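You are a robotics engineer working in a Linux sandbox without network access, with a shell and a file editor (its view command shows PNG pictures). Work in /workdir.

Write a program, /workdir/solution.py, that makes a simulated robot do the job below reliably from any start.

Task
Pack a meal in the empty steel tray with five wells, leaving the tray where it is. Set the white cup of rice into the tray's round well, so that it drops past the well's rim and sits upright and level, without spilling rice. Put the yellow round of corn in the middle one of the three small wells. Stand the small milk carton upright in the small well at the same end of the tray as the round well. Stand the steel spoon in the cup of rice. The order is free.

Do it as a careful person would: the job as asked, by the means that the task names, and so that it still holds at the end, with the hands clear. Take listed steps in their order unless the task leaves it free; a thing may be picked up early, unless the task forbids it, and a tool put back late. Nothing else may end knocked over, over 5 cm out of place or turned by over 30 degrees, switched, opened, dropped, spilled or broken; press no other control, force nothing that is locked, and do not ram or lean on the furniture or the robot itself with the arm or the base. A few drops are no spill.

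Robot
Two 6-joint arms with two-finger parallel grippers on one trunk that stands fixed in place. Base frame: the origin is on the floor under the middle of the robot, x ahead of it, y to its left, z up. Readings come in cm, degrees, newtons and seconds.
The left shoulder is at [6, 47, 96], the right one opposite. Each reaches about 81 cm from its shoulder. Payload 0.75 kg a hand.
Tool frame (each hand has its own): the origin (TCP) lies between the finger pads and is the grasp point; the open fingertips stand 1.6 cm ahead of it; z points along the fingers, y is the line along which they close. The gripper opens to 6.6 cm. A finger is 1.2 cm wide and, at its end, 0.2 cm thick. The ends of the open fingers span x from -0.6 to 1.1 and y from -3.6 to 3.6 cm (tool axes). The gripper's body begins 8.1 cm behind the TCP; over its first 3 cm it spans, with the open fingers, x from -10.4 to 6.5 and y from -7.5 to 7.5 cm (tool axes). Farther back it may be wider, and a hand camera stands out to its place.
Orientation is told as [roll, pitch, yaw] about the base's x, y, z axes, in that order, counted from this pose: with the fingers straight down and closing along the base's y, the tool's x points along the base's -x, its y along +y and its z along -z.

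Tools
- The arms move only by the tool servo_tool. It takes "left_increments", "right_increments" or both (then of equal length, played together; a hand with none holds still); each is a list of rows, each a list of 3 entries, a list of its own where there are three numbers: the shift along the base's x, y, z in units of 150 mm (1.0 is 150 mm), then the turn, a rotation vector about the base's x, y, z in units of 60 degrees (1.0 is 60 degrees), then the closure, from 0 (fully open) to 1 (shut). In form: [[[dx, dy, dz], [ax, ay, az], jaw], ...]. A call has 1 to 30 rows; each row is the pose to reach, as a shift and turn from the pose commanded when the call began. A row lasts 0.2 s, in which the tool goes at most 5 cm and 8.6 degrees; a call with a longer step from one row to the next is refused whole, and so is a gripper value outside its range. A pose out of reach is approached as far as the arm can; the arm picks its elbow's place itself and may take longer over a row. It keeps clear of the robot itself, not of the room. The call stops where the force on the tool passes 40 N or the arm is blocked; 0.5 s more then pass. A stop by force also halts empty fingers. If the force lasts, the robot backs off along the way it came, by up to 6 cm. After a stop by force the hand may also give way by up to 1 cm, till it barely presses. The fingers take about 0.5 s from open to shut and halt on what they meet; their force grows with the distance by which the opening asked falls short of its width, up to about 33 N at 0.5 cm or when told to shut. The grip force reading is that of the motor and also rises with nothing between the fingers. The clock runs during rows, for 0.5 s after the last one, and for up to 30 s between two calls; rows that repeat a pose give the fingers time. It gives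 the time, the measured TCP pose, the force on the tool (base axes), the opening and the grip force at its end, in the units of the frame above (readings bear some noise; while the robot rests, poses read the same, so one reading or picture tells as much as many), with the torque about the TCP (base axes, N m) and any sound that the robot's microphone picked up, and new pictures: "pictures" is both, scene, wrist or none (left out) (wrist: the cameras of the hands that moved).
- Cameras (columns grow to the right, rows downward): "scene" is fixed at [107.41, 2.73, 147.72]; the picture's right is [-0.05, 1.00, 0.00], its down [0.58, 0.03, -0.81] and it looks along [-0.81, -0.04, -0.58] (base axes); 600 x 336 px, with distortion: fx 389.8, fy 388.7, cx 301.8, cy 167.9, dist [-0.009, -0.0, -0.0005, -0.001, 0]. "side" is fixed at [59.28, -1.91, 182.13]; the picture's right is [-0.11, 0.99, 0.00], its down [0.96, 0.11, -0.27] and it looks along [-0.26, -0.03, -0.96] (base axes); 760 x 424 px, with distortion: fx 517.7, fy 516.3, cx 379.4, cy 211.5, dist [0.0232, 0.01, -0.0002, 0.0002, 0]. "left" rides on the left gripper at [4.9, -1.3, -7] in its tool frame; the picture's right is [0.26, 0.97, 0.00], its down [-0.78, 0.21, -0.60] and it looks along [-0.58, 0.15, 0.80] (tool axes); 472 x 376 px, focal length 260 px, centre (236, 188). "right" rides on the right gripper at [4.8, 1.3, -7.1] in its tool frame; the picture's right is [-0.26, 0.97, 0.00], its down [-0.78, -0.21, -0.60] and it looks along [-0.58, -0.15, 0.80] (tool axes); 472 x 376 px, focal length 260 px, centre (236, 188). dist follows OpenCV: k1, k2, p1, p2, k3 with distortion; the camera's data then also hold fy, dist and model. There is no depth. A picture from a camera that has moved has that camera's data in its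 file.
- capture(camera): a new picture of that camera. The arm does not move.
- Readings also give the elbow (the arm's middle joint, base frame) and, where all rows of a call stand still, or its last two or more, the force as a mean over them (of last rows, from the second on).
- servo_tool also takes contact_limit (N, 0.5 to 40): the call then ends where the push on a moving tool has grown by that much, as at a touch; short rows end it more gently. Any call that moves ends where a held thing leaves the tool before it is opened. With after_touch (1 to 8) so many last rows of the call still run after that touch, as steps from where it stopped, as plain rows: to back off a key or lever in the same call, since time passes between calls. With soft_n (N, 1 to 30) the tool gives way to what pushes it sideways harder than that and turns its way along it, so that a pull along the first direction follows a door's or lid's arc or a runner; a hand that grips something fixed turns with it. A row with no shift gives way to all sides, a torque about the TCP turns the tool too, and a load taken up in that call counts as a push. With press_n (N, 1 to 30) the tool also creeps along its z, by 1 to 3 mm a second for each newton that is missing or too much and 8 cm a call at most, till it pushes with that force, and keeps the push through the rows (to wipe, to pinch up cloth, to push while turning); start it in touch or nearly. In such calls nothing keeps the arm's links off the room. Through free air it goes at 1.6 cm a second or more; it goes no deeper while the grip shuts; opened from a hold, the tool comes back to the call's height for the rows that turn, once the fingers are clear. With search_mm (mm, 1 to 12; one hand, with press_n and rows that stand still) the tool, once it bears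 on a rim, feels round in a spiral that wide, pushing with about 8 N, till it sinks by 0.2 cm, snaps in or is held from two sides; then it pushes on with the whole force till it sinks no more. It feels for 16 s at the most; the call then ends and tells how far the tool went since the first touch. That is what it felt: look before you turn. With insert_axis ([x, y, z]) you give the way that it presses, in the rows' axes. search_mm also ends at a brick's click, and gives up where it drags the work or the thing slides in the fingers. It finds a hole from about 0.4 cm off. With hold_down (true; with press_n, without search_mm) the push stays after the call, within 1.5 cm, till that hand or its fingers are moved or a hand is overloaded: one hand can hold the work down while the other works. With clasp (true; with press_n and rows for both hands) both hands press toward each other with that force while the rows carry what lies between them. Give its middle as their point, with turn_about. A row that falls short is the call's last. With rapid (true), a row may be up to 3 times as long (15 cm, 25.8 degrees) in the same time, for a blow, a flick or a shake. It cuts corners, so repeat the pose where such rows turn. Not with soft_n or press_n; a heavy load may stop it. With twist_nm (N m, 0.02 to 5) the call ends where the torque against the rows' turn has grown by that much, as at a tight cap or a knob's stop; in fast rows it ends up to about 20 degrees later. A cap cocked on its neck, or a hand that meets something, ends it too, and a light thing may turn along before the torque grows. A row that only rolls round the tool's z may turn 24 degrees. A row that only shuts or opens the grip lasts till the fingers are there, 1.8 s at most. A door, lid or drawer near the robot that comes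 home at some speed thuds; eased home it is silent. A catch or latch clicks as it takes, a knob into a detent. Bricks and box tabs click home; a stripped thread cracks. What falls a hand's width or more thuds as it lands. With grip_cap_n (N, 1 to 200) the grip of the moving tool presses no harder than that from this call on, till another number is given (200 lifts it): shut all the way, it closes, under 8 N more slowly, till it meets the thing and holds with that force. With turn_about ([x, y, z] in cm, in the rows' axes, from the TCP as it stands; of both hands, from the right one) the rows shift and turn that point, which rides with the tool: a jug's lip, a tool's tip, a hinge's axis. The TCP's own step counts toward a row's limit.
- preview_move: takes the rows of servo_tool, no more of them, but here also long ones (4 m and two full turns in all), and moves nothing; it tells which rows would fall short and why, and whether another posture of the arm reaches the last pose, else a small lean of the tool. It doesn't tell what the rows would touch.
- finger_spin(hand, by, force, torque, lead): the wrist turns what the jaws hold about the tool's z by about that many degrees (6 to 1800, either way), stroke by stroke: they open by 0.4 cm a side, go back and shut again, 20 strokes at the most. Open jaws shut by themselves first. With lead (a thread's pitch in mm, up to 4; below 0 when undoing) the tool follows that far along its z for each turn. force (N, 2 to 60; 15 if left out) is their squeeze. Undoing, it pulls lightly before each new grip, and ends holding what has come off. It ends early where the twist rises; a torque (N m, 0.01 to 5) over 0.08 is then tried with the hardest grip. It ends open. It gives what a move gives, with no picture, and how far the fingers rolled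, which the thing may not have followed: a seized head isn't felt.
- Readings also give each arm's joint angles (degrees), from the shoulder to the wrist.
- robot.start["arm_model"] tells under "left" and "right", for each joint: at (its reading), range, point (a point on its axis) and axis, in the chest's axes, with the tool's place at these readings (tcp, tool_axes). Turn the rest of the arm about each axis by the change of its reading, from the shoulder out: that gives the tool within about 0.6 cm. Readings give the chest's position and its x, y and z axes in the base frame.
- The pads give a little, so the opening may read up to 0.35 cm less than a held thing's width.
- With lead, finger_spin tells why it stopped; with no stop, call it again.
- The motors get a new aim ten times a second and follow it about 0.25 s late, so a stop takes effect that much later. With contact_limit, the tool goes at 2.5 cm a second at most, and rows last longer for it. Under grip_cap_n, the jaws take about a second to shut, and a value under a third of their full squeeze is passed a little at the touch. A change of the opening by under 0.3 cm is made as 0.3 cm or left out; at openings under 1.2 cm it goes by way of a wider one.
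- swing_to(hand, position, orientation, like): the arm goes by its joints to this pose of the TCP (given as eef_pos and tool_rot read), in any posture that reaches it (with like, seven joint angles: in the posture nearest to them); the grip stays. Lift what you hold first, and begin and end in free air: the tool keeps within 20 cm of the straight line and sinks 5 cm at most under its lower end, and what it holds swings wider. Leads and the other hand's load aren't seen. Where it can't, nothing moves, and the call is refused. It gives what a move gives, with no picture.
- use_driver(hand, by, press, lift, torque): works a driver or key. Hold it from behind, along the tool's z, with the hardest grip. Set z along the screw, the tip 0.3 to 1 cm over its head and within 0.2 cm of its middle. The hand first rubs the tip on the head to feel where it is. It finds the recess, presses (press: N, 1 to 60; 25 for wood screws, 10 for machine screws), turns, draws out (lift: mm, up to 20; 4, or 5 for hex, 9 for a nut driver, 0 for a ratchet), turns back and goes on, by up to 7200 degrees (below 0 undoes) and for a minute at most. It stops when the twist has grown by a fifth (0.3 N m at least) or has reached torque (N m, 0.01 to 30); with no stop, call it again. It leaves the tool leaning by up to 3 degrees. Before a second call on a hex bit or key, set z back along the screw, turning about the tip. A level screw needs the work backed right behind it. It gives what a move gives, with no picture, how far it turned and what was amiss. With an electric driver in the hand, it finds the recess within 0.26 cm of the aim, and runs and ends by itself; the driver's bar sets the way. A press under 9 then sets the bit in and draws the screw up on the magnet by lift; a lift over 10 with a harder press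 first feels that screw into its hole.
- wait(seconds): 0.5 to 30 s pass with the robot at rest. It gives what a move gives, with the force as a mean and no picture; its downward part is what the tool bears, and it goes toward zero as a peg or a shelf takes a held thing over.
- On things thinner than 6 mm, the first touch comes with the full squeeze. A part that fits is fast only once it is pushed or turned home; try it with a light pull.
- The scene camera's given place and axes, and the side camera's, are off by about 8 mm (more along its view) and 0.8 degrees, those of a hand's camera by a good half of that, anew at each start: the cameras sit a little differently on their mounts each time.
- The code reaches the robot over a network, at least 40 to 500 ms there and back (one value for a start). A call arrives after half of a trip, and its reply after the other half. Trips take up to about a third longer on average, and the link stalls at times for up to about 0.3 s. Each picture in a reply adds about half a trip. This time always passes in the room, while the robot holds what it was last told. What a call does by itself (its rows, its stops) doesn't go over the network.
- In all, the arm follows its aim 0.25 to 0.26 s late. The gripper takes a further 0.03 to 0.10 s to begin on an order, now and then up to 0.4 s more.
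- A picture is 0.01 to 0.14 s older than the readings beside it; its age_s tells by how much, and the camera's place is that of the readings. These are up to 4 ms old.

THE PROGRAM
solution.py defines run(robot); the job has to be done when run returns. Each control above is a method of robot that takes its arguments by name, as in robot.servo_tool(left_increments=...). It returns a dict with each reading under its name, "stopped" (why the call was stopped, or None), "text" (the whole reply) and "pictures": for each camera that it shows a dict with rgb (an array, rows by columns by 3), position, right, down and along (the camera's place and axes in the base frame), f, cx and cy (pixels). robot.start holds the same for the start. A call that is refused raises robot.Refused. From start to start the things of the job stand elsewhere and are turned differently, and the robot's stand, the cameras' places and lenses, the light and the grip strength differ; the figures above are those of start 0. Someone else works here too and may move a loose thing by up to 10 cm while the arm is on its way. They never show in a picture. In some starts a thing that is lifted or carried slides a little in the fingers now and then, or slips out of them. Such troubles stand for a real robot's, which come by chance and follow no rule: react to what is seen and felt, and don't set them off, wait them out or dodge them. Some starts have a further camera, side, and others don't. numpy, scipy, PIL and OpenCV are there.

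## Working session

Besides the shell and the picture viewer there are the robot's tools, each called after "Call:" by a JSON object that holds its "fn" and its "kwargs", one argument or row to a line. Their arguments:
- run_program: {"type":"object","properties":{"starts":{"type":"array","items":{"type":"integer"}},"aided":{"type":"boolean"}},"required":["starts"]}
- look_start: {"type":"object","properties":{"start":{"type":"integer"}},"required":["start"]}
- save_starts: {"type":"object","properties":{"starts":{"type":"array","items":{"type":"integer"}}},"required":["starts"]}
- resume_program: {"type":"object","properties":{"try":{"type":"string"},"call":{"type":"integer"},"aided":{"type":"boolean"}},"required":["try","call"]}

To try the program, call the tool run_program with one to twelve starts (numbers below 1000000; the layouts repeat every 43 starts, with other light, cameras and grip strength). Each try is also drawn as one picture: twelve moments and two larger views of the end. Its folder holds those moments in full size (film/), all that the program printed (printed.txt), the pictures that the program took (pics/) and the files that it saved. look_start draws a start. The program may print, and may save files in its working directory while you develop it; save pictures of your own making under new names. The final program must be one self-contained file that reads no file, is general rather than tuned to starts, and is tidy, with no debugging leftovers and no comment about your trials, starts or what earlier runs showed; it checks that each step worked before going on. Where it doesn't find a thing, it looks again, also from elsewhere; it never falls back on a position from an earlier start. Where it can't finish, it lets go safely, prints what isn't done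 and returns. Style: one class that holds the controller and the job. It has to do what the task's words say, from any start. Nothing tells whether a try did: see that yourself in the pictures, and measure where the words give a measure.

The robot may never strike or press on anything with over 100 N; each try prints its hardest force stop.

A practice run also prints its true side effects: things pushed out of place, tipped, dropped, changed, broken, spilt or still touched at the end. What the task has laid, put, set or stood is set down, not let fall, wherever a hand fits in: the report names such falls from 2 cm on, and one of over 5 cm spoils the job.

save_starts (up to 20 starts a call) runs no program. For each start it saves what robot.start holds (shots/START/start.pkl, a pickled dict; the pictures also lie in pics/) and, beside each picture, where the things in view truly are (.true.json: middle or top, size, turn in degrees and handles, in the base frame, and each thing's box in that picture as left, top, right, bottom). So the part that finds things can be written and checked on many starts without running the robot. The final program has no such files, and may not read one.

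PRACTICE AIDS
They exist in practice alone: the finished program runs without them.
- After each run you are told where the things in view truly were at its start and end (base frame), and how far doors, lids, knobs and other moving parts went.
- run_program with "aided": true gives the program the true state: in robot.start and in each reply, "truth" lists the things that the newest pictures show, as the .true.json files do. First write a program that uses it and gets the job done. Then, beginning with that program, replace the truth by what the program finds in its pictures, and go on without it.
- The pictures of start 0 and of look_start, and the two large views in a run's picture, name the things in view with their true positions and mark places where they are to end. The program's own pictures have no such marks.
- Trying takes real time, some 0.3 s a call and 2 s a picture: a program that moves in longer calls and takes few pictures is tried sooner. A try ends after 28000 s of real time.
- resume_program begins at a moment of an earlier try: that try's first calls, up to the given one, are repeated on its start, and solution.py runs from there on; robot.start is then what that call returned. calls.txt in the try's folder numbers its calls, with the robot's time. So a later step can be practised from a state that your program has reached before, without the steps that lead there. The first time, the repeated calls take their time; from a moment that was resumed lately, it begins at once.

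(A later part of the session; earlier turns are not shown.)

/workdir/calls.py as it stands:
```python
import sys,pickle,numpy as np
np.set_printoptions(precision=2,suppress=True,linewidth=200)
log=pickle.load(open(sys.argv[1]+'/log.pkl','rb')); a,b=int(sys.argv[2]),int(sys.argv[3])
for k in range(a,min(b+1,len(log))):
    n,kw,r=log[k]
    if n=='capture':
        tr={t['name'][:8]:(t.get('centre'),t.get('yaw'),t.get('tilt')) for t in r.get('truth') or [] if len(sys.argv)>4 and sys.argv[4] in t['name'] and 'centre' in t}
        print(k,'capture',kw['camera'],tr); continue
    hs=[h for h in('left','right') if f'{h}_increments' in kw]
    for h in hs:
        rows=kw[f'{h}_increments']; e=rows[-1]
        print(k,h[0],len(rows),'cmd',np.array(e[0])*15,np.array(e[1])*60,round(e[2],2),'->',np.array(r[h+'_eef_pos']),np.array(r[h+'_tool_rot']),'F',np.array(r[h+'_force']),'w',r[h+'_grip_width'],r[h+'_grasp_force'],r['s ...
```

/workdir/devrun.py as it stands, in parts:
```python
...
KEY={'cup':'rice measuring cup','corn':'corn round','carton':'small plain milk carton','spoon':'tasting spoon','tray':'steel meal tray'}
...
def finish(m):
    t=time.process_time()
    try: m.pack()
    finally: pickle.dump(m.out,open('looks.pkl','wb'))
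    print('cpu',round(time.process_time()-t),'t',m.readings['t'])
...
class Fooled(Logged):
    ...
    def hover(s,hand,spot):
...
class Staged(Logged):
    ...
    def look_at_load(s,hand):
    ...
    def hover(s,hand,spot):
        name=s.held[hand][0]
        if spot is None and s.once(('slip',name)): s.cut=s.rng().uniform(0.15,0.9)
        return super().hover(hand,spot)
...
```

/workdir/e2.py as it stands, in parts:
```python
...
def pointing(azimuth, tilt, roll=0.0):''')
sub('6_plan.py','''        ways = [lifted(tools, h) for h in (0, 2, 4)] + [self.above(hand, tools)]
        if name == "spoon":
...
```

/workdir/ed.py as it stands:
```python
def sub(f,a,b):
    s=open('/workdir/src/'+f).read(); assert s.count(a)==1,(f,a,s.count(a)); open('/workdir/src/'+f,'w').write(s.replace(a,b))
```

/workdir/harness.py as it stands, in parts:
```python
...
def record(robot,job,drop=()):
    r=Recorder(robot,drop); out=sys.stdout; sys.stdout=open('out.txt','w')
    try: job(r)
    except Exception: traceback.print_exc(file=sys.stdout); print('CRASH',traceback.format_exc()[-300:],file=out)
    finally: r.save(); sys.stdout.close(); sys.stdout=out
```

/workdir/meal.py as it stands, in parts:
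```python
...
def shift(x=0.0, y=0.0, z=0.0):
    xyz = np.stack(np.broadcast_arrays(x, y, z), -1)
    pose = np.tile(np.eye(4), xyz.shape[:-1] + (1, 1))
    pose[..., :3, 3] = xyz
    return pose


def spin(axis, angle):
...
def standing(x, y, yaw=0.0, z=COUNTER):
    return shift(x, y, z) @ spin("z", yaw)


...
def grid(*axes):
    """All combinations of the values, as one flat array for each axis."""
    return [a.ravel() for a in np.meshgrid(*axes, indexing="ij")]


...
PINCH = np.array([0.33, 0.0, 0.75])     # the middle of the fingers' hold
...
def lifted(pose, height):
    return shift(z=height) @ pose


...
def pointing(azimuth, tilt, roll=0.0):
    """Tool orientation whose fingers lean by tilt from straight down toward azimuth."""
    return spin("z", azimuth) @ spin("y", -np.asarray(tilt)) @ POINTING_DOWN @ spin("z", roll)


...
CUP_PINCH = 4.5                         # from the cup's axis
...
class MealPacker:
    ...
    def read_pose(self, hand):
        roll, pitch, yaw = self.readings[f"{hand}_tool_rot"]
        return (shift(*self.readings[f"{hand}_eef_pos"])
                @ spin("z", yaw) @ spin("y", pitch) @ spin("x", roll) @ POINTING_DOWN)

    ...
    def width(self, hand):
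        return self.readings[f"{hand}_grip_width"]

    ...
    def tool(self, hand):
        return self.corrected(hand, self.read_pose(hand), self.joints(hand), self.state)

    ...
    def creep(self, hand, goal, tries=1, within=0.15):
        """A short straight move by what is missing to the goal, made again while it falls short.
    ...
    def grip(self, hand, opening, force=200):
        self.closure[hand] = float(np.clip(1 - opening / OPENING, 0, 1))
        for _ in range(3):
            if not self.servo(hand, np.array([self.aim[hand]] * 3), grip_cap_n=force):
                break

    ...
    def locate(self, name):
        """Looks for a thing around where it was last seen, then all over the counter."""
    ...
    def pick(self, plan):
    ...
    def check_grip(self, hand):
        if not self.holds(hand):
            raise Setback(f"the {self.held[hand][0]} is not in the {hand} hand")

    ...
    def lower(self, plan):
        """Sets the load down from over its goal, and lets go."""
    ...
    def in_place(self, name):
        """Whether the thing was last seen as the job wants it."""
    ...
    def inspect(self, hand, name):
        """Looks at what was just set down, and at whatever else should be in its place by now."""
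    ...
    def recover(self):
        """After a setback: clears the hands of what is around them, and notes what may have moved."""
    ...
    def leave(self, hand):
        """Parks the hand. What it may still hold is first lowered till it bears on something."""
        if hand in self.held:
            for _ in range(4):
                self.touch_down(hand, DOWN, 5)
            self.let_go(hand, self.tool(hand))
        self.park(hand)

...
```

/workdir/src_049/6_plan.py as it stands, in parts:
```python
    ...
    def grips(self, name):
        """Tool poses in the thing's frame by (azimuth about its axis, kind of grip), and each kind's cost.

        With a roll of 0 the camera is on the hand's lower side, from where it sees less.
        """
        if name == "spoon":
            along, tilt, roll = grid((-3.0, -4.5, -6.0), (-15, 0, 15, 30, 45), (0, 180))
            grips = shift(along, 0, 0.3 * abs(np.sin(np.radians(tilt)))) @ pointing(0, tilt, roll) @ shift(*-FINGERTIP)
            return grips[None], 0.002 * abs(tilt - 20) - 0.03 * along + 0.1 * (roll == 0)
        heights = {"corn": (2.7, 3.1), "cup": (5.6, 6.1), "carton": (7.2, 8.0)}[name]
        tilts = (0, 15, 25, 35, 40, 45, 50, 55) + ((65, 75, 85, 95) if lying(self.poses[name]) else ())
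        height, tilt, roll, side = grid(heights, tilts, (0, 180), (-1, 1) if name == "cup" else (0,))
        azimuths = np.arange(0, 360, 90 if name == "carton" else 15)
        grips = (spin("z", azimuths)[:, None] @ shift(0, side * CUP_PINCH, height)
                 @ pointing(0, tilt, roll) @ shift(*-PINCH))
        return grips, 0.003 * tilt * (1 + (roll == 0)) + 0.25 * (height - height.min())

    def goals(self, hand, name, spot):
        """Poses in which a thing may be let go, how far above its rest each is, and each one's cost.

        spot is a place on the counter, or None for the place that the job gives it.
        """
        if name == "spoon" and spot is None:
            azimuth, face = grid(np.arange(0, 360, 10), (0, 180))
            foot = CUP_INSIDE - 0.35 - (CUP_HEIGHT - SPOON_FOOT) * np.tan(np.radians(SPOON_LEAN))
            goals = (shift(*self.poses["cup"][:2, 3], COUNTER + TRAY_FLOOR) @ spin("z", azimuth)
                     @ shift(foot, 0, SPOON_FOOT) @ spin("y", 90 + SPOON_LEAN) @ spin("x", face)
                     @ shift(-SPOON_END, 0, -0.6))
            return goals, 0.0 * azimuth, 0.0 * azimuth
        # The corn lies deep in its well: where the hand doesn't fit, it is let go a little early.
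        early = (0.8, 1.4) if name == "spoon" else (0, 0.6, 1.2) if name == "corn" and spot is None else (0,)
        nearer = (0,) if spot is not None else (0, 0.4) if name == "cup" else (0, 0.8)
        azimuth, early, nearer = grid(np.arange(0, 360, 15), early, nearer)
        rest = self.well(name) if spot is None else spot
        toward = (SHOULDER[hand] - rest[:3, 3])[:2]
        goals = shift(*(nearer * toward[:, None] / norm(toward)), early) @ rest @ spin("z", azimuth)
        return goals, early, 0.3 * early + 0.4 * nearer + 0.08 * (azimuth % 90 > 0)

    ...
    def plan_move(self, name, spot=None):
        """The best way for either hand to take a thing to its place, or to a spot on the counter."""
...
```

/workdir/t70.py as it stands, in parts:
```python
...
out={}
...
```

```bash
cd /workdir && cat >> devrun.py <<'EOF'

class Short(Logged):
    """ends once the cup is dealt with"""
    def step(s):
        if not s.held and not s.unchecked and (s.in_place('cup') or s.tries['cup']>2 or s.surveys>1): return False
        return super().step()
def short(r): finish(Short(r))
EOF
cat > solution.py <<'EOF'
import sys; sys.path.insert(0,'/workdir')
import harness, devrun
def run(robot): harness.record(robot,devrun.short)
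EOF
```

```text
(no output)
```

Call:
{"fn": "run_program", "kwargs": {
  "starts": [4004],
  "aided": true
}}

```text
start 4004: the program ran to its end; ended at 242 s after 132 calls; force stops 0; side effects: none; picture: runs/050_start4004/film.png
truly, at the start (base frame, cm): rice measuring cup middle [49.9, -42.5, 88.5], turned 178.0 degrees; left meal tray round well top [51.4, -16.3, 85.3], turned -90.0 degrees; corn round middle [50.2, 11.4, 86.8], turned 69.0 degrees; left meal tray middle small well top [60.0, -6.3, 85.3], turned -90.0 degrees; small plain milk carton middle [43.3, 8.6, 89.7], turned -12.0 degrees; left meal tray corner well top [50.7, -6.3, 85.3], turned -90.0 degrees; tasting spoon middle [38.3, -10.9, 85.2], turned -57.0 degrees; counter cloth middle [44.4, 31.8, 85.1], its own corners [[54.5, 25.9, 85.1], [54.4, 26.1, 85.3], [34.4, 26.4, 85.2], [34.5, 26.1, 85.1]], 52% lying open; label printer start button middle [63.3, 40.0, 93.2], slid to -0.0 (shut 0.0, open 0.5); steel meal tray middle [60.0, -11.7, 87.3], turned -90.0 degrees; cup sealer lever middle [70.2, -45.0, 110.3], turned to -0.0 degrees (shut 0.0, open 63.0); cup sealer switch middle [53.7, -59.5, 89.0], turned to 0.0 degrees (shut 0.0, open 90.0)
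truly, at the end (base frame, cm): rice measuring cup middle [51.9, -16.2, 88.9], turned -174.0 degrees; left meal tray round well top [51.5, -16.2, 85.3], turned -90.0 degrees; corn round middle [60.3, -6.1, 87.1], turned 66.0 degrees; left meal tray middle small well top [60.1, -6.2, 85.3], turned -90.0 degrees; small plain milk carton middle [43.3, 8.6, 89.7], turned -12.0 degrees; left meal tray corner well top [50.8, -6.2, 85.3], turned -90.0 degrees; tasting spoon middle [38.3, -10.9, 85.2], turned -57.0 degrees; counter cloth middle [44.4, 31.8, 85.1], its own corners [[54.5, 25.9, 85.1], [54.4, 26.1, 85.3], [34.4, 26.4, 85.2], [34.5, 26.1, 85.1]], 52% lying open; label printer start button middle [63.3, 40.0, 93.2], slid to -0.0 (shut 0.0, open 0.5)
truly, parts that move: label printer start button slides from 0 (shut) to 5 (open) mm: -0 at the start, -0 to -0 on the way, -0 at the end; cup sealer lever turns from 0 (shut) to 63 (open) degrees: -0 at the start, -0 to -0 on the way, -0 at the end; cup sealer switch turns from 0 (shut) to 90 (open) degrees: 0 at the start, 0 to 0 on the way, 0 at the end; packing counter third column first drawer slides from 0 (shut) to 432 (open) mm: 0 at the start, 0 to 0 on the way, 0 at the end; sealing film roll turns from 0 (shut) to 360 (open) degrees: 0 at the start, 0 to 0 on the way, 0 at the end
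```

```bash
cd /workdir && cp final_solution.py solution.py; grep -v rival runs/050_start4004/out.txt | sed -n '/plan cup/,$p' | cut -c1-170; python calls.py runs/050_start4004 100 116 rice | cut -c1-200; cat runs/050_start4004/pics/*_right.json | grep -o '"position": [^]]*]' | tail -6
```

```text
[99 t186] plan cup right m1.00 pick[ 51.49 -37.86  91.22] t15 put[ 51.69 -11.65  91.54] t15 e0 
[101 t192] believe cup [ 50.82 -42.31  88.86] y-0 t0 TRUE d[0.92 0.19 0.36] y178 t0 0.56
[105 t197] believe cup [ 50.84 -42.3   88.79] y-0 t0 TRUE d[0.94 0.2  0.29] y178 t0 0.50
[108 t202] at grip cup [0.06 0.06 0.04 0.03 0.04 0.09]
[109 t204] shut cup 1.58 23.10
[113 t207] load cup [ 50.42 -42.35  95.42] y-0 t9 TRUE d[0.62 0.05 0.32] y176 t4 0.41 [-0.69 -0.09  0.19  1.69 -6.53  0.54] 1.50
[113 t207] inward cup [0 0 0] 10.51 10.51 -0.16
[117 t213] load cup [ 52.13 -16.2   95.83] y5 t1 TRUE d[0.53 0.1  0.13] y-178 t8 0.48 [ 0.11 -0.11  0.26  0.67  2.5   0.67] 1.48
[117 t213] put plan cup right m1.00 pick[ 52.46 -11.56  98.75] t20 put[ 52.5  -11.55  91.76] t19 e0 
[124 t226] at put cup [ 0.04 -0.    0.47  0.71 -1.37  0.27] 9.00
[131 t235] believe corn [60.96 -5.94 87.21] y-5 t0 TRUE d[0.66 0.16 0.11] y66 t0 0.64
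[131 t235] believe cup [ 52.62 -16.1   89.22] y6 t0 TRUE d[0.72 0.1  0.32] y-174 t0 0.56
Not done: the carton, the spoon.
cpu 46 t 242.0
100 r 13 cmd [ -2.42 -29.07  -4.12] [  4.79  30.34 -14.52] 0.0 -> [ 48.06 -37.44  99.75] [  2.7  10.5 164.2] F [17.2  6.5  4.3] w 6.55 0.0  
101 capture right {'rice mea': ([49.9, -42.5, 88.5], 178.0, 0)}
102 r 3 cmd [0. 0. 0.] [0. 0. 0.] 0.08 -> [ 48.07 -37.45  99.7 ] [  2.6  10.5 164.1] F [16.4  4.9  3.4] w 6.05 0.1  
103 r 7 cmd [ 1.48 -0.44 -4.5 ] [ 0.98 -2.82  0.09] 0.08 -> [ 49.33 -37.86  96.53] [ -0.3  14.2 163.6] F [2.4 1.5 7.3] w 6.05 0.0  
104 r 2 cmd [ 0.21 -0.04 -1.38] [-0.74  1.5  -0.12] 0.08 -> [ 49.46 -38.02  94.96] [  0.7  12.8 163.8] F [-0.5 -0.6  4.4] w 6.05 0.1  
105 capture right {'rice mea': ([49.9, -42.5, 88.5], 178.0, 0)}
106 r 3 cmd [0. 0. 0.] [0. 0. 0.] 0.3 -> [ 49.47 -38.07  94.88] [  0.9  12.8 163.9] F [-5.7 -1.8  1.3] w 4.55 0.1  
107 r 5 cmd [ 0.59  0.04 -1.71] [-0.03 -0.13 -0.15] 0.3 -> [ 50.05 -37.95  93.31] [  0.9  13.  163.8] F [3.4 1.9 6.5] w 4.55 0.1  
108 r 5 cmd [ 0.51 -0.23 -2.06] [ 0.    0.06 -0.07] 0.3 -> [ 50.61 -38.13  91.3 ] [  0.9  12.9 163.8] F [2.1 1.5 6.4] w 4.55 0.0  
109 r 3 cmd [0. 0. 0.] [0. 0. 0.] 1.0 -> [ 50.65 -38.21  91.13] [  1.1  12.9 163.7] F [4.2 2.  7.2] w 1.58 23.1  
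110 r 9 cmd [0. 0. 9.] [ 0.  0. -0.] 1.0 -> [ 50.61 -38.23  98.08] [  2.1  10.7 163.7] F [ -0.4   0.3 -11.1] w 1.5 20.6  
111 capture scene {'rice mea': ([49.8, -42.4, 95.1], 176.0, 4)}
112 capture side {'rice mea': ([49.8, -42.4, 95.1], 176.0, 4)}
113 capture right {'rice mea': ([49.8, -42.4, 95.1], 176.0, 4)}
114 r 19 cmd [ 1.06 25.99 -0.82] [-4.24 -4.76  5.52] 1.0 -> [ 51.81 -12.24  98.55] [  4.7  18.1 170. ] F [8.2 8.1 6.8] w 1.48 20.2  
115 capture scene {'rice mea': ([51.6, -16.3, 95.7], -178.0, 8)}
116 capture side {'rice mea': ([51.6, -16.3, 95.7], -178.0, 8)}
"position": [49.56, -9.1, 111.18]
"position": [51.04, -39.23, 107.71]
"position": [52.05, -39.98, 103.03]
"position": [53.53, -40.1, 106.06]
"position": [53.93, -13.32, 106.91]
"position": [50.67, -16.18, 113.85]
```

```bash
cd /workdir && cat > e3.py <<'EOF'
from ed import sub
sub('6_plan.py','''"cup": (5.6, 6.1), "carton"''','''"cup": (4.4, 5.0, 5.6, 6.1), "carton"''')
sub('6_plan.py','''        return grips, 0.003 * tilt * (1 + (roll == 0)) + 0.25 * (height - height.min())
''','''        # The deeper the cup is held, the farther it can slide before it swings out.
        return grips, 0.003 * tilt * (1 + (roll == 0)) + (0.5 if name == "cup" else 0.25) * (height - height.min())
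''')
sub('6_plan.py','''        # The corn lies deep in its well: where the hand doesn't fit, it is let go a little early.
        early = (0.8, 1.4) if name == "spoon" else (0, 0.6, 1.2) if name == "corn" and spot is None else (0,)
''','''        # The corn and the cup sink deep into their wells: where the hand doesn't fit, it lets go a little early.
        early = (0.8, 1.4) if name == "spoon" else (0, 0.6, 1.2) if name != "carton" and spot is None else (0,)
''')
EOF
python e3.py && sh build.sh && cat >> devrun.py <<'EOF'

class Holds(Logged):
    """compares holds of the cup"""
    variant=None
    def grips(s,name):
        h,t=s.variant; roll,side=grid((180,),(-1,1))
        return spin('z',np.arange(0,360,15))[:,None]@shift(0,side*CUP_PINCH,h)@pointing(0,t,roll)@shift(*-PINCH),0.0*side
    def state_of(s,hand,z0=None):
        s.robot.capture(camera='scene'); t=s.robot.truth[KEY['cup']]
        return t['tilt'],round(t['centre'][2]-s.read_pose(hand)[2,3],1),s.width(hand)
    def put_back_if_slid(s,hand,rest): pass
    def bring_inward(s,hand): pass
    def pack(s):
        s.locate('cup'); spot=s.poses['cup']
        for v in s.variants:
            s.variant=v
            try:
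                plan=s.plan_move('cup',spot); hand=plan.hand; s.pick(plan); a=s.state_of(hand)
                go=lambda rows,cap: s.readings.update(s.robot.servo_tool(**{hand+'_increments':[[[0,0,0],[0,0,0],c] for c in rows]},grip_cap_n=cap))
                go([1.0]*4,1); s.grip(hand,0,25); b=s.state_of(hand)
                s.creep(hand,lifted(s.tool(hand),-2.5))
                go([1-(s.width(hand)+s.gap)/6.6,1.0,1.0],25); c=s.state_of(hand)
                print('HOLD',v,round(plan.margin,2),'lifted',a,'weak',b,'opened',c)
                s.check_grip(hand); s.look_at_load(hand); s.lower(s.hover(hand,spot)); s.inspect(*s.unchecked)
            except Setback as e:
                print('Setback',e); s.recover()
                if s.held: s.leave(*s.held)
                s.robot.capture(camera='scene'); t=s.robot.truth[KEY['cup']]; print('AFTER',t['centre'],t['tilt'])
                if t['tilt']>20: break
                s.poses['cup']=standing(*t['centre'][:2]); s.last_seen.pop('cup',None); s.unchecked=None
            s.failed_picks['cup']=[]
def holds(variants,gap):
    def job(r):
        m=Holds(r); m.variants=variants; m.gap=gap; finish(m)
    return job
EOF
cat > solution.py <<'EOF'
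import sys; sys.path.insert(0,'/workdir')
import harness, devrun
def run(robot): harness.record(robot,devrun.holds([(4.4,0),(4.4,15),(4.4,30),(5.0,15),(5.6,30),(5.6,15),(5.6,0)],0.3))
EOF
```

```text
(no output)
```

Call:
{"fn": "run_program", "kwargs": {
  "starts": [12,34],
  "aided": true
}}

```text
start 12: the program ran to its end; ended at 516 s after 262 calls; force stops 0; side effects: none; picture: runs/051_start12/film.png
truly, at the start (base frame, cm): rice measuring cup middle [47.5, -17.3, 88.5], turned -91.0 degrees; left meal tray round well top [47.6, 0.4, 85.3], turned -90.0 degrees; corn round middle [54.2, 22.5, 86.8], turned -52.0 degrees; left meal tray middle small well top [56.2, 10.4, 85.3], turned -90.0 degrees; small plain milk carton middle [43.3, 19.6, 89.7], turned 5.0 degrees; left meal tray corner well top [46.9, 10.4, 85.3], turned -90.0 degrees; tasting spoon middle [38.2, -0.4, 85.2], turned 90.0 degrees; counter cloth middle [44.4, 36.8, 85.1], its own corners [[54.5, 30.9, 85.1], [54.4, 31.1, 85.3], [34.4, 31.4, 85.2], [34.5, 31.1, 85.1]], 52% lying open; steel meal tray middle [56.2, 5.0, 87.3], turned -90.0 degrees
truly, at the end (base frame, cm): rice measuring cup middle [49.8, -16.7, 88.5], turned 30.0 degrees; left meal tray round well top [47.6, 0.4, 85.3], turned -90.0 degrees; corn round middle [54.2, 22.5, 86.8], turned -52.0 degrees; left meal tray middle small well top [56.2, 10.4, 85.3], turned -90.0 degrees; small plain milk carton middle [43.3, 19.6, 89.7], turned 5.0 degrees; left meal tray corner well top [46.9, 10.4, 85.3], turned -90.0 degrees; tasting spoon middle [38.2, -0.4, 85.2], turned 90.0 degrees; cup sealer lever middle [70.2, -40.0, 110.3], turned to -0.0 degrees (shut 0.0, open 63.0); steel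 meal tray middle [56.2, 5.0, 87.3], turned -90.0 degrees; counter cloth middle [44.4, 36.8, 85.1], its own corners [[54.5, 30.9, 85.1], [54.4, 31.1, 85.3], [34.4, 31.4, 85.2], [34.5, 31.1, 85.1]], 52% lying open; cup sealer switch middle [53.7, -54.5, 89.0], turned to 0.0 degrees (shut 0.0, open 90.0); sealing film roll middle [84.5, -40.0, 111.4], turned to 0.0 degrees (shut 0.0, open 360.0); label printer start button middle [63.3, 45.0, 93.2], slid to -0.0 (shut 0.0, open 0.5)
truly, parts that move: label printer start button slides from 0 (shut) to 5 (open) mm: -0 at the start, -0 to -0 on the way, -0 at the end; cup sealer switch turns from 0 (shut) to 90 (open) degrees: 0 at the start, 0 to 0 on the way, 0 at the end; cup sealer lever turns from 0 (shut) to 63 (open) degrees: -0 at the start, -0 to -0 on the way, -0 at the end; packing counter third column first drawer slides from 0 (shut) to 432 (open) mm: 0 at the start, 0 to 0 on the way, 0 at the end; sealing film roll turns from 0 (shut) to 360 (open) degrees: 0 at the start, 0 to 0 on the way, 0 at the end

start 34: the program ran to its end; ended at 378 s after 258 calls; force stops 0; side effects: none; picture: runs/051_start34/film.png
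truly, at the start (base frame, cm): rice measuring cup middle [54.5, -18.3, 88.5], turned -51.0 degrees; left meal tray round well top [51.6, 0.4, 85.3], turned -90.0 degrees; corn round middle [47.6, 27.2, 86.8], turned -94.0 degrees; left meal tray middle small well top [60.2, 10.4, 85.3], turned -90.0 degrees; small plain milk carton middle [38.1, 23.4, 89.7], turned 75.0 degrees; left meal tray corner well top [50.9, 10.4, 85.3], turned -90.0 degrees; tasting spoon middle [40.1, 3.2, 85.2], turned -84.0 degrees; cup sealer switch middle [48.7, -54.5, 89.0], turned to 0.0 degrees (shut 0.0, open 90.0); counter cloth middle [39.4, 36.9, 85.1], its own corners [[49.5, 30.9, 85.1], [49.4, 31.1, 85.3], [29.4, 31.4, 85.2], [29.4, 31.1, 85.1]], 52% lying open; steel meal tray middle [60.2, 5.0, 87.3], turned -90.0 degrees; cup sealer lever middle [65.2, -40.0, 110.3], turned to -0.0 degrees (shut 0.0, open 63.0)
truly, at the end (base frame, cm): rice measuring cup middle [45.8, -20.4, 88.5], turned -51.0 degrees; left meal tray round well top [51.6, 0.4, 85.3], turned -90.0 degrees; corn round middle [47.6, 27.2, 86.8], turned -94.0 degrees; left meal tray middle small well top [60.2, 10.4, 85.3], turned -90.0 degrees; small plain milk carton middle [38.1, 23.4, 89.7], turned 75.0 degrees; left meal tray corner well top [50.9, 10.4, 85.3], turned -90.0 degrees; tasting spoon middle [40.1, 3.2, 85.2], turned -84.0 degrees; cup sealer lever middle [65.2, -40.0, 110.3], turned to -0.0 degrees (shut 0.0, open 63.0); counter cloth middle [39.4, 36.9, 85.1], its own corners [[49.5, 30.9, 85.1], [49.4, 31.1, 85.3], [29.4, 31.4, 85.2], [29.4, 31.1, 85.1]], 52% lying open; steel meal tray middle [60.2, 5.0, 87.3], turned -90.0 degrees; cup sealer switch middle [48.7, -54.5, 89.0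], turned to 0.0 degrees (shut 0.0, open 90.0); sealing film roll middle [79.5, -40.0, 111.4], turned to 0.0 degrees (shut 0.0, open 360.0)
truly, parts that move: cup sealer switch turns from 0 (shut) to 90 (open) degrees: 0 at the start, 0 to 0 on the way, 0 at the end; cup sealer lever turns from 0 (shut) to 63 (open) degrees: -0 at the start, -0 to -0 on the way, -0 at the end; label printer start button slides from 0 (shut) to 5 (open) mm: -0 at the start, -0 to -0 on the way, -0 at the end; packing counter third column first drawer slides from 0 (shut) to 432 (open) mm: 0 at the start, 0 to 0 on the way, 0 at the end; sealing film roll turns from 0 (shut) to 360 (open) degrees: 0 at the start, 0 to 0 on the way, 0 at the end
```

```bash
cd /workdir && cp final_solution.py solution.py; for f in runs/051*/out.txt; do echo $f; grep "HOLD\|Setback\|AFTER\|Error\|File\|shut" $f | sed 's/np.float64//g' | cut -c1-170; done
```

```text
runs/051_start12/out.txt
[38 t116] shut cup 1.58 21.00
HOLD (4.4, 0) 1.0 lifted (35, (-4.9), 1.62) weak (35, (-5.1), 1.6) opened (32, (-5.9), 1.79)
[85 t202] shut cup 1.56 21.40
HOLD (4.4, 15) 0.87 lifted (14, (-2.8), 1.21) weak (15, (-3.1), 1.22) opened (19, (-4.8), 1.53)
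[134 t290] shut cup 1.94 22.60
HOLD (4.4, 30) -1.0 lifted (20, (-1.8), 1.33) weak (21, (-2.0), 1.31) opened (0, (-8.0), 0.03)
Setback the cup is not in the right hand
AFTER [50.1, -12.1, 88.5] 0
[164 t345] shut cup 1.55 21.80
HOLD (5.0, 15) 1.0 lifted (12, (-3.0), 1.28) weak (13, (-3.2), 1.29) opened (0, (-7.7), 0.0)
Setback the cup is not in the right hand
AFTER [51.1, -13.7, 88.5] 0
[192 t397] shut cup 1.62 25.10
HOLD (5.6, 30) 0.88 lifted (12, (-2.4), 1.5) weak (21, (-3.2), 1.45) opened (0, (-8.3), 0.0)
Setback the cup is not in the right hand
AFTER [48.9, -12.3, 88.5] 0
[219 t448] shut cup 1.56 20.20
HOLD (5.6, 15) 1.0 lifted (17, (-4.4), 1.56) weak (17, (-4.7), 1.56) opened (0, (-10.7), 0.0)
Setback the cup is not in the right hand
AFTER [50.1, -14.5, 88.5] 0
[247 t494] shut cup 1.55 21.30
HOLD (5.6, 0) 1.0 lifted (9, (-3.1), 1.38) weak (10, (-3.4), 1.38) opened (0, (-7.7), 0.0)
Setback the cup is not in the right hand
AFTER [49.8, -16.7, 88.5] 0
runs/051_start34/out.txt
[41 t104] shut cup 1.44 20.30
HOLD (4.4, 0) 1.0 lifted (11, (-2.1), 1.17) weak (12, (-2.2), 1.17) opened (0, (-6.7), 0.0)
Setback the cup is not in the right hand
AFTER [52.4, -18.2, 88.5] 0
[68 t136] shut cup 1.65 23.30
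HOLD (4.4, 15) 0.87 lifted (16, (-1.8), 1.17) weak (16, (-2.0), 1.17) opened (15, (-4.0), 1.56)
[116 t193] shut cup 1.95 23.00
HOLD (4.4, 30) -1.0 lifted (20, (-2.5), 1.32) weak (20, (-2.5), 1.29) opened (19, (-2.4), 1.29)
[166 t259] shut cup 1.53 20.80
HOLD (5.0, 15) 1.0 lifted (13, (-2.8), 1.23) weak (14, (-3.0), 1.23) opened (0, (-7.4), 0.0)
Setback the cup is not in the right hand
AFTER [53.1, -21.4, 88.5] 0
[192 t300] shut cup 1.65 24.10
HOLD (5.6, 30) 0.88 lifted (5, (-2.7), 1.62) weak (24, (-4.2), 1.59) opened (0, (-7.8), 0.0)
Setback the cup is not in the right hand
AFTER [50.4, -20.0, 88.5] 0
[218 t332] shut cup 1.56 21.60
HOLD (5.6, 15) 1.0 lifted (7, (-3.0), 1.47) weak (18, (-4.0), 1.47) opened (0, (-7.8), 0.0)
Setback the cup is not in the right hand
AFTER [48.0, -19.7, 88.5] 0
[243 t361] shut cup 1.56 21.70
HOLD (5.6, 0) 1.0 lifted (8, (-3.3), 1.44) weak (17, (-4.0), 1.44) opened (0, (-7.6), 0.0)
Setback the cup is not in the right hand
AFTER [45.8, -20.4, 88.5] 0
```

```bash
cd /workdir && grep -c "left the tool\|is not in the\|slid to\|can't be set" runs/0[2-4]*/out.txt runs/0[3-4]*/printed.txt 2>/dev/null | grep -v ":0" | grep -v "04[457]_" | sed 's/runs\///; s/\/[a-z]*.txt//' | tr '\n' ' '; echo; python calls.py runs/051_start12 37 41 | cut -c1-170
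```

```text
028_start106:2 029_start133:1 030_start147:4 030_start149:2 030_start150:2 032_start174:2 032_start202:2 032_start204:3 033_start173:1 035_start192:2 048_start248:1 048_start250:2 034_start215:1 036_start33:1 036_start38:1 036_start40:2 036_start42:3 049_start4004:1 049_start9009:3 
37 r 5 cmd [ 0.03  0.03 -1.85] [-0.01  0.04  0.12] 0.3 -> [ 47.61 -21.37  90.31] [   2.8    4.  -173.8] F [3.5 2.1 7. ] w 4.61 0.1  
38 r 3 cmd [0. 0. 0.] [0. 0. 0.] 1.0 -> [ 47.53 -21.45  90.07] [   2.9    3.6 -173.6] F [0.6 0.  7.5] w 1.58 21.0  
39 r 10 cmd [0. 0. 9.] [ 0. -0. -0.] 1.0 -> [ 47.36 -21.54  96.68] [   4.3    1.3 -173.8] F [ -2.7  -0.5 -10.6] w 1.62 22.8  
40 capture scene {}
41 capture side {}
```

```bash
cd /workdir && md5sum solution.py final_solution.py && wc -l solution.py && ls runs | tail -30
```

```text
936c36652172a8d226f479cc33a24c1f  solution.py
936c36652172a8d226f479cc33a24c1f  final_solution.py
1671 solution.py
045_start37
045_start40
047_start2
047_start38
047_start40
048_start248
048_start249
048_start250
048_start251
048_start252
048_start253
048_start254
048_start255
048_start256
048_start257
049_start1001
049_start10010
049_start11011
049_start2002
049_start300
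049_start3003
049_start4004
049_start5005
049_start6006
049_start7007
049_start8008
049_start9009
050_start4004
051_start12
051_start34
```

```bash
cd /workdir && sed -n 1,260p solution.py
```

```text
"""Packs a meal: cup of rice, corn and milk carton into their wells, the spoon into the cup.

Lengths are in cm, angles in degrees, poses are 4x4 matrices in the base frame.
Things are found by fitting their known shapes to the edges and colours of the pictures.
Every picture of the tray also calibrates the cameras and the arms' joint readings.
"""
from contextlib import contextmanager, suppress
from types import SimpleNamespace as Record

import cv2
import numpy as np
from scipy.ndimage import median_filter, minimum_filter
from scipy.spatial.transform import Rotation

HANDS = ("left", "right")
COUNTER = 85.0


# ---------------------------------------------------------------- poses

def shift(x=0.0, y=0.0, z=0.0):
    xyz = np.stack(np.broadcast_arrays(x, y, z), -1)
    pose = np.tile(np.eye(4), xyz.shape[:-1] + (1, 1))
    pose[..., :3, 3] = xyz
    return pose


def spin(axis, angle):
    angle = np.radians(angle)
    i, j = {"x": (1, 2), "y": (2, 0), "z": (0, 1)}[axis]
    pose = np.tile(np.eye(4), np.shape(angle) + (1, 1))
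    pose[..., i, i] = pose[..., j, j] = np.cos(angle)
    pose[..., j, i] = np.sin(angle)
    pose[..., i, j] = -np.sin(angle)
    return pose


def pose_of(six):
    """Pose from a shift and a rotation vector."""
    six = np.asarray(six, float)
    pose = shift(*np.moveaxis(six[..., :3], -1, 0))
    turns = Rotation.from_rotvec(np.radians(six[..., 3:]).reshape(-1, 3))
    pose[..., :3, :3] = turns.as_matrix().reshape(six.shape[:-1] + (3, 3))
    return pose


def step_between(a, b):
    """Shift and rotation vector, in base axes, that take pose a to pose b."""
    turn = b[..., :3, :3] @ np.swapaxes(a[..., :3, :3], -1, -2)
    vector = Rotation.from_matrix(turn.reshape(-1, 3, 3)).as_rotvec()
    return np.concatenate([b[..., :3, 3] - a[..., :3, 3],
                           np.degrees(vector).reshape(turn.shape[:-1])], -1)


def stepped(pose, six):
    """The inverse of step_between: turn a pose about its own origin and shift it."""
    step = pose_of(six)
    moved = step @ pose
    moved[..., :3, 3] = pose[..., :3, 3] + step[..., :3, 3]
    return moved


def inverse(pose):
    return np.linalg.inv(pose)


def carry(pose, points):
    return points @ np.swapaxes(pose[..., :3, :3], -1, -2) + pose[..., None, :3, 3]


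def standing(x, y, yaw=0.0, z=COUNTER):
    return shift(x, y, z) @ spin("z", yaw)


def yaw_of(pose):
    return np.degrees(np.arctan2(pose[..., 1, 0], pose[..., 0, 0]))


def angle_from_up(direction):
    return np.degrees(np.arccos(np.clip(direction[..., 2], -1, 1)))


def lying(pose):
    return angle_from_up(pose[..., :3, 2]) > 45


def turn_between(a, b):
    """The angle between the orientations of two poses."""
    return np.degrees(np.arccos(np.clip(((a[..., :3, :3] * b[..., :3, :3]).sum((-1, -2)) - 1) / 2, -1, 1)))


def wrap(angle):
    return (angle + 180) % 360 - 180


def norm(vectors):
    return np.linalg.norm(vectors, axis=-1)


def grid(*axes):
    """All combinations of the values, as one flat array for each axis."""
    return [a.ravel() for a in np.meshgrid(*axes, indexing="ij")]


# ---------------------------------------------------------------- the arms

SHOULDER = {"left": np.array([6.0, 47.0, 96.0]), "right": np.array([6.0, -47.0, 96.0])}
MIRROR = {"left": -1, "right": 1}
UPPER_ARM, FOREARM, HAND, ELBOW_CRANK = 30.59, 30.0, 20.0, 78.69
REACH = UPPER_ARM + FOREARM
JOINTS_LOW = np.array([-120, -100, 5, -115, 10, -168])
JOINTS_HIGH = np.array([120, 66, 175, 115, 121, 168])
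JOINTS_END = np.array([173, 68, 176, 173, 123, 173])     # just short of the end stops
POINTING_DOWN = spin("y", 180)
OPENING = 6.6
FINGERTIP = np.array([0.37, 0.0, 1.55])
PINCH = np.array([0.33, 0.0, 0.75])     # the middle of the fingers' hold
DOWN = np.array([0.0, 0.0, -1.0])


def other_hand(hand):
    return HANDS[hand == "left"]


def backed(tool, distance):
    return tool @ shift(z=-np.asarray(distance))


def lifted(pose, height):
    return shift(z=height) @ pose


def withdrawn(tool):
    return lifted(backed(tool, 6), 3)


def unhooked(tool):
    """Fingers that close along a slanted line have to go back before they rise: one lies under the thing."""
    return backed(tool, 3.5 * (abs(tool[..., 2, 1]) > 0.25))


def pointing(azimuth, tilt, roll=0.0):
    """Tool orientation whose fingers lean by tilt from straight down toward azimuth."""
    return spin("z", azimuth) @ spin("y", -np.asarray(tilt)) @ POINTING_DOWN @ spin("z", roll)


def forward(hand, joints):
    """Poses of the elbow, the wrist and the tool."""
    q = np.moveaxis(joints, -1, 0)
    m = MIRROR[hand]
    elbow = (shift(*SHOULDER[hand]) @ spin("z", m * q[0]) @ spin("y", q[1] - ELBOW_CRANK)
             @ shift(UPPER_ARM))
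    wrist = elbow @ spin("y", q[2] - 90 + ELBOW_CRANK) @ shift(FOREARM)
    tool = (wrist @ spin("x", m * q[3]) @ spin("y", q[4]) @ spin("x", m * q[5])
            @ shift(HAND) @ spin("y", 90))
    return elbow, wrist, tool


def wrist_point(tool):
    return tool[..., :3, 3] - HAND * tool[..., :3, 2]


def joints_for(hand, tool):
    """Joint angles for tool poses, and the reach that is to spare (below 0: not reachable)."""
    w = wrist_point(tool) - SHOULDER[hand]
    d = np.clip(norm(w), 1.0, REACH - 1e-3)
    azimuth = np.degrees(np.arctan2(w[..., 1], w[..., 0]))
    rise = np.arcsin(w[..., 2] / norm(w)) + np.arccos(
        (UPPER_ARM ** 2 + d ** 2 - FOREARM ** 2) / (2 * UPPER_ARM * d))
    bend = np.arccos((d ** 2 - UPPER_ARM ** 2 - FOREARM ** 2) / (2 * UPPER_ARM * FOREARM))
    r = spin("y", np.degrees(rise - bend)) @ spin("z", -azimuth) @ tool @ spin("y", -90)
    m = MIRROR[hand]
    joints = np.stack([m * azimuth, ELBOW_CRANK - np.degrees(rise),
                       np.degrees(bend) + 90 - ELBOW_CRANK,
                       m * np.degrees(np.arctan2(r[..., 1, 0], -r[..., 2, 0])),
                       np.degrees(np.arccos(np.clip(r[..., 0, 0], -1, 1))),
                       m * np.degrees(np.arctan2(r[..., 0, 1], r[..., 0, 2]))], -1)
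    inside = np.minimum(joints - JOINTS_LOW, JOINTS_HIGH - joints).min(-1)
    return joints, np.minimum(REACH - 0.4 - norm(w), inside / 4)


def paced(path, pace):
    """One pose for each row along a finely sampled path: up to pace cm a row, less at its ends."""
    steps = step_between(path[:-1], path[1:])
    effort = np.maximum(norm(steps[:, :3]) / pace, norm(steps[:, 3:]) / (2 * pace))
    effort = np.concatenate([[0], np.cumsum(effort)])
    count = int(effort[-1]) + (3 if effort[-1] > 1 else 1)
    speed = np.minimum(np.minimum(np.arange(1, count + 1), np.arange(count, 0, -1)), 3 if count > 4 else 1)
    marks = np.interp(np.cumsum(speed) / speed.sum() * effort[-1], effort, np.arange(len(path)))
    index = np.minimum(marks.astype(int), len(steps) - 1)
    return np.concatenate([stepped(path[index], steps[index] * (marks - index)[:, None]), path[-1:]])


def block(xs, ys, zs):
    return np.stack(grid(xs, ys, zs), -1)


def finger_points(width, side):
    """Corners of one finger's sections, from its tip back to the gripper's body."""
    rows = []
    for back in (0, 0.7, 1.4, 2.2, 3, 4, 5, 6.5, 8):
        flare = min(back, 6.5)
        xs = np.linspace(-0.12 - 0.37 * flare, 0.85 + 0.2 * flare + 0.03 * flare ** 2, 2 + (back > 2))
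        ys = side * (width / 2 + np.array([0.1 * back, 0.25 + 0.42 * flare]))
        rows.append(block(xs, ys, [FINGERTIP[2] - back]))
    return np.vstack(rows)


HAND_PARTS = [block([-2.5, 0, 2.5], np.linspace(-7.8, 7.8, 8), [-8.1, -10.5]),    # rail
              block([4, 6.6], [-2.8, 0, 2.8], [-7.2, -9.7]),                      # camera
              block([-10.6, -8, -5.5], [-2.7, 0, 2.7], [-10.5, -14.5]),           # motor
              block([-3.2, 3.2], [-3.2, 3.2], [-12.5, -15, -17.5, -20])]          # wrist


def finger_edges(width):
    """The edges of the fingers' ends that the hand's own camera sees."""
    lines = []
    for side in (-1, 1):
        y = width / 2
        for a, b in (((-0.11, y, 1.556), (0.84, y, 1.556)),
                     ((-0.11, y, 1.556), (-1.2, y + 0.28, -1.444)),
                     ((0.84, y + 0.24, 1.556), (1.445, y + 1.54, -1.444))):
            lines.append(line_edge(np.multiply(a, (1, side, 1)), np.multiply(b, (1, side, 1)), 0.2))
    return np.vstack(lines)


# ---------------------------------------------------------------- shapes
# An edge is an array of rows (point, direction) in the thing's own frame, whose origin is
# the middle of its base.

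def line_edge(a, b, step=0.4):
    a, b = np.asarray(a, float), np.asarray(b, float)
    count = max(1, round(norm(b - a) / step))
    points = a + (np.arange(count)[:, None] + 0.5) / count * (b - a)
    return np.hstack([points, np.tile((b - a) / norm(b - a), (count, 1))])


def oval_edge(x, y, z, a, b, step=0.4, start=0.0, end=360.0):
    count = max(1, round(np.radians(end - start) * (a + b) / 2 / step))
    t = np.radians(start + (np.arange(count) + 0.5) / count * (end - start))
    along = np.stack([-a * np.sin(t), b * np.cos(t), 0 * t], -1)
    points = np.stack([x + a * np.cos(t), y + b * np.sin(t), z + 0 * t], -1)
    return np.hstack([points, along / norm(along)[:, None]])


def rounded_edge(x, y, half_x, half_y, radius, z, step=0.6):
    parts = []
    corners = np.array([(1, 1), (-1, 1), (-1, -1), (1, -1)]) * (half_x - radius, half_y - radius)
    for k, out in enumerate(np.array([(0, 1), (-1, 0), (0, -1), (1, 0)]) * radius):
        a, b = corners[k] + (x, y), corners[(k + 1) % 4] + (x, y)
        parts.append(oval_edge(*a, z, radius, radius, step, 90 * k, 90 * k + 90))
        if norm(b - a) > step:
            parts.append(line_edge((*(a + out), z), (*(b + out), z), step))
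    return np.vstack(parts)


TRAY_HALF = (10.8, 14.8)
TRAY_LIP, TRAY_DECK, TRAY_FLOOR = 4.6, 4.3, 0.3
WELLS = {"round": (4.6, -8.6, 5.05, 5.05, 5.05),        # x, y, half sizes and corner radius
         "middle": (-5.4, 0.0, 4.3, 4.3, 1.9),          # of each well's mouth
```

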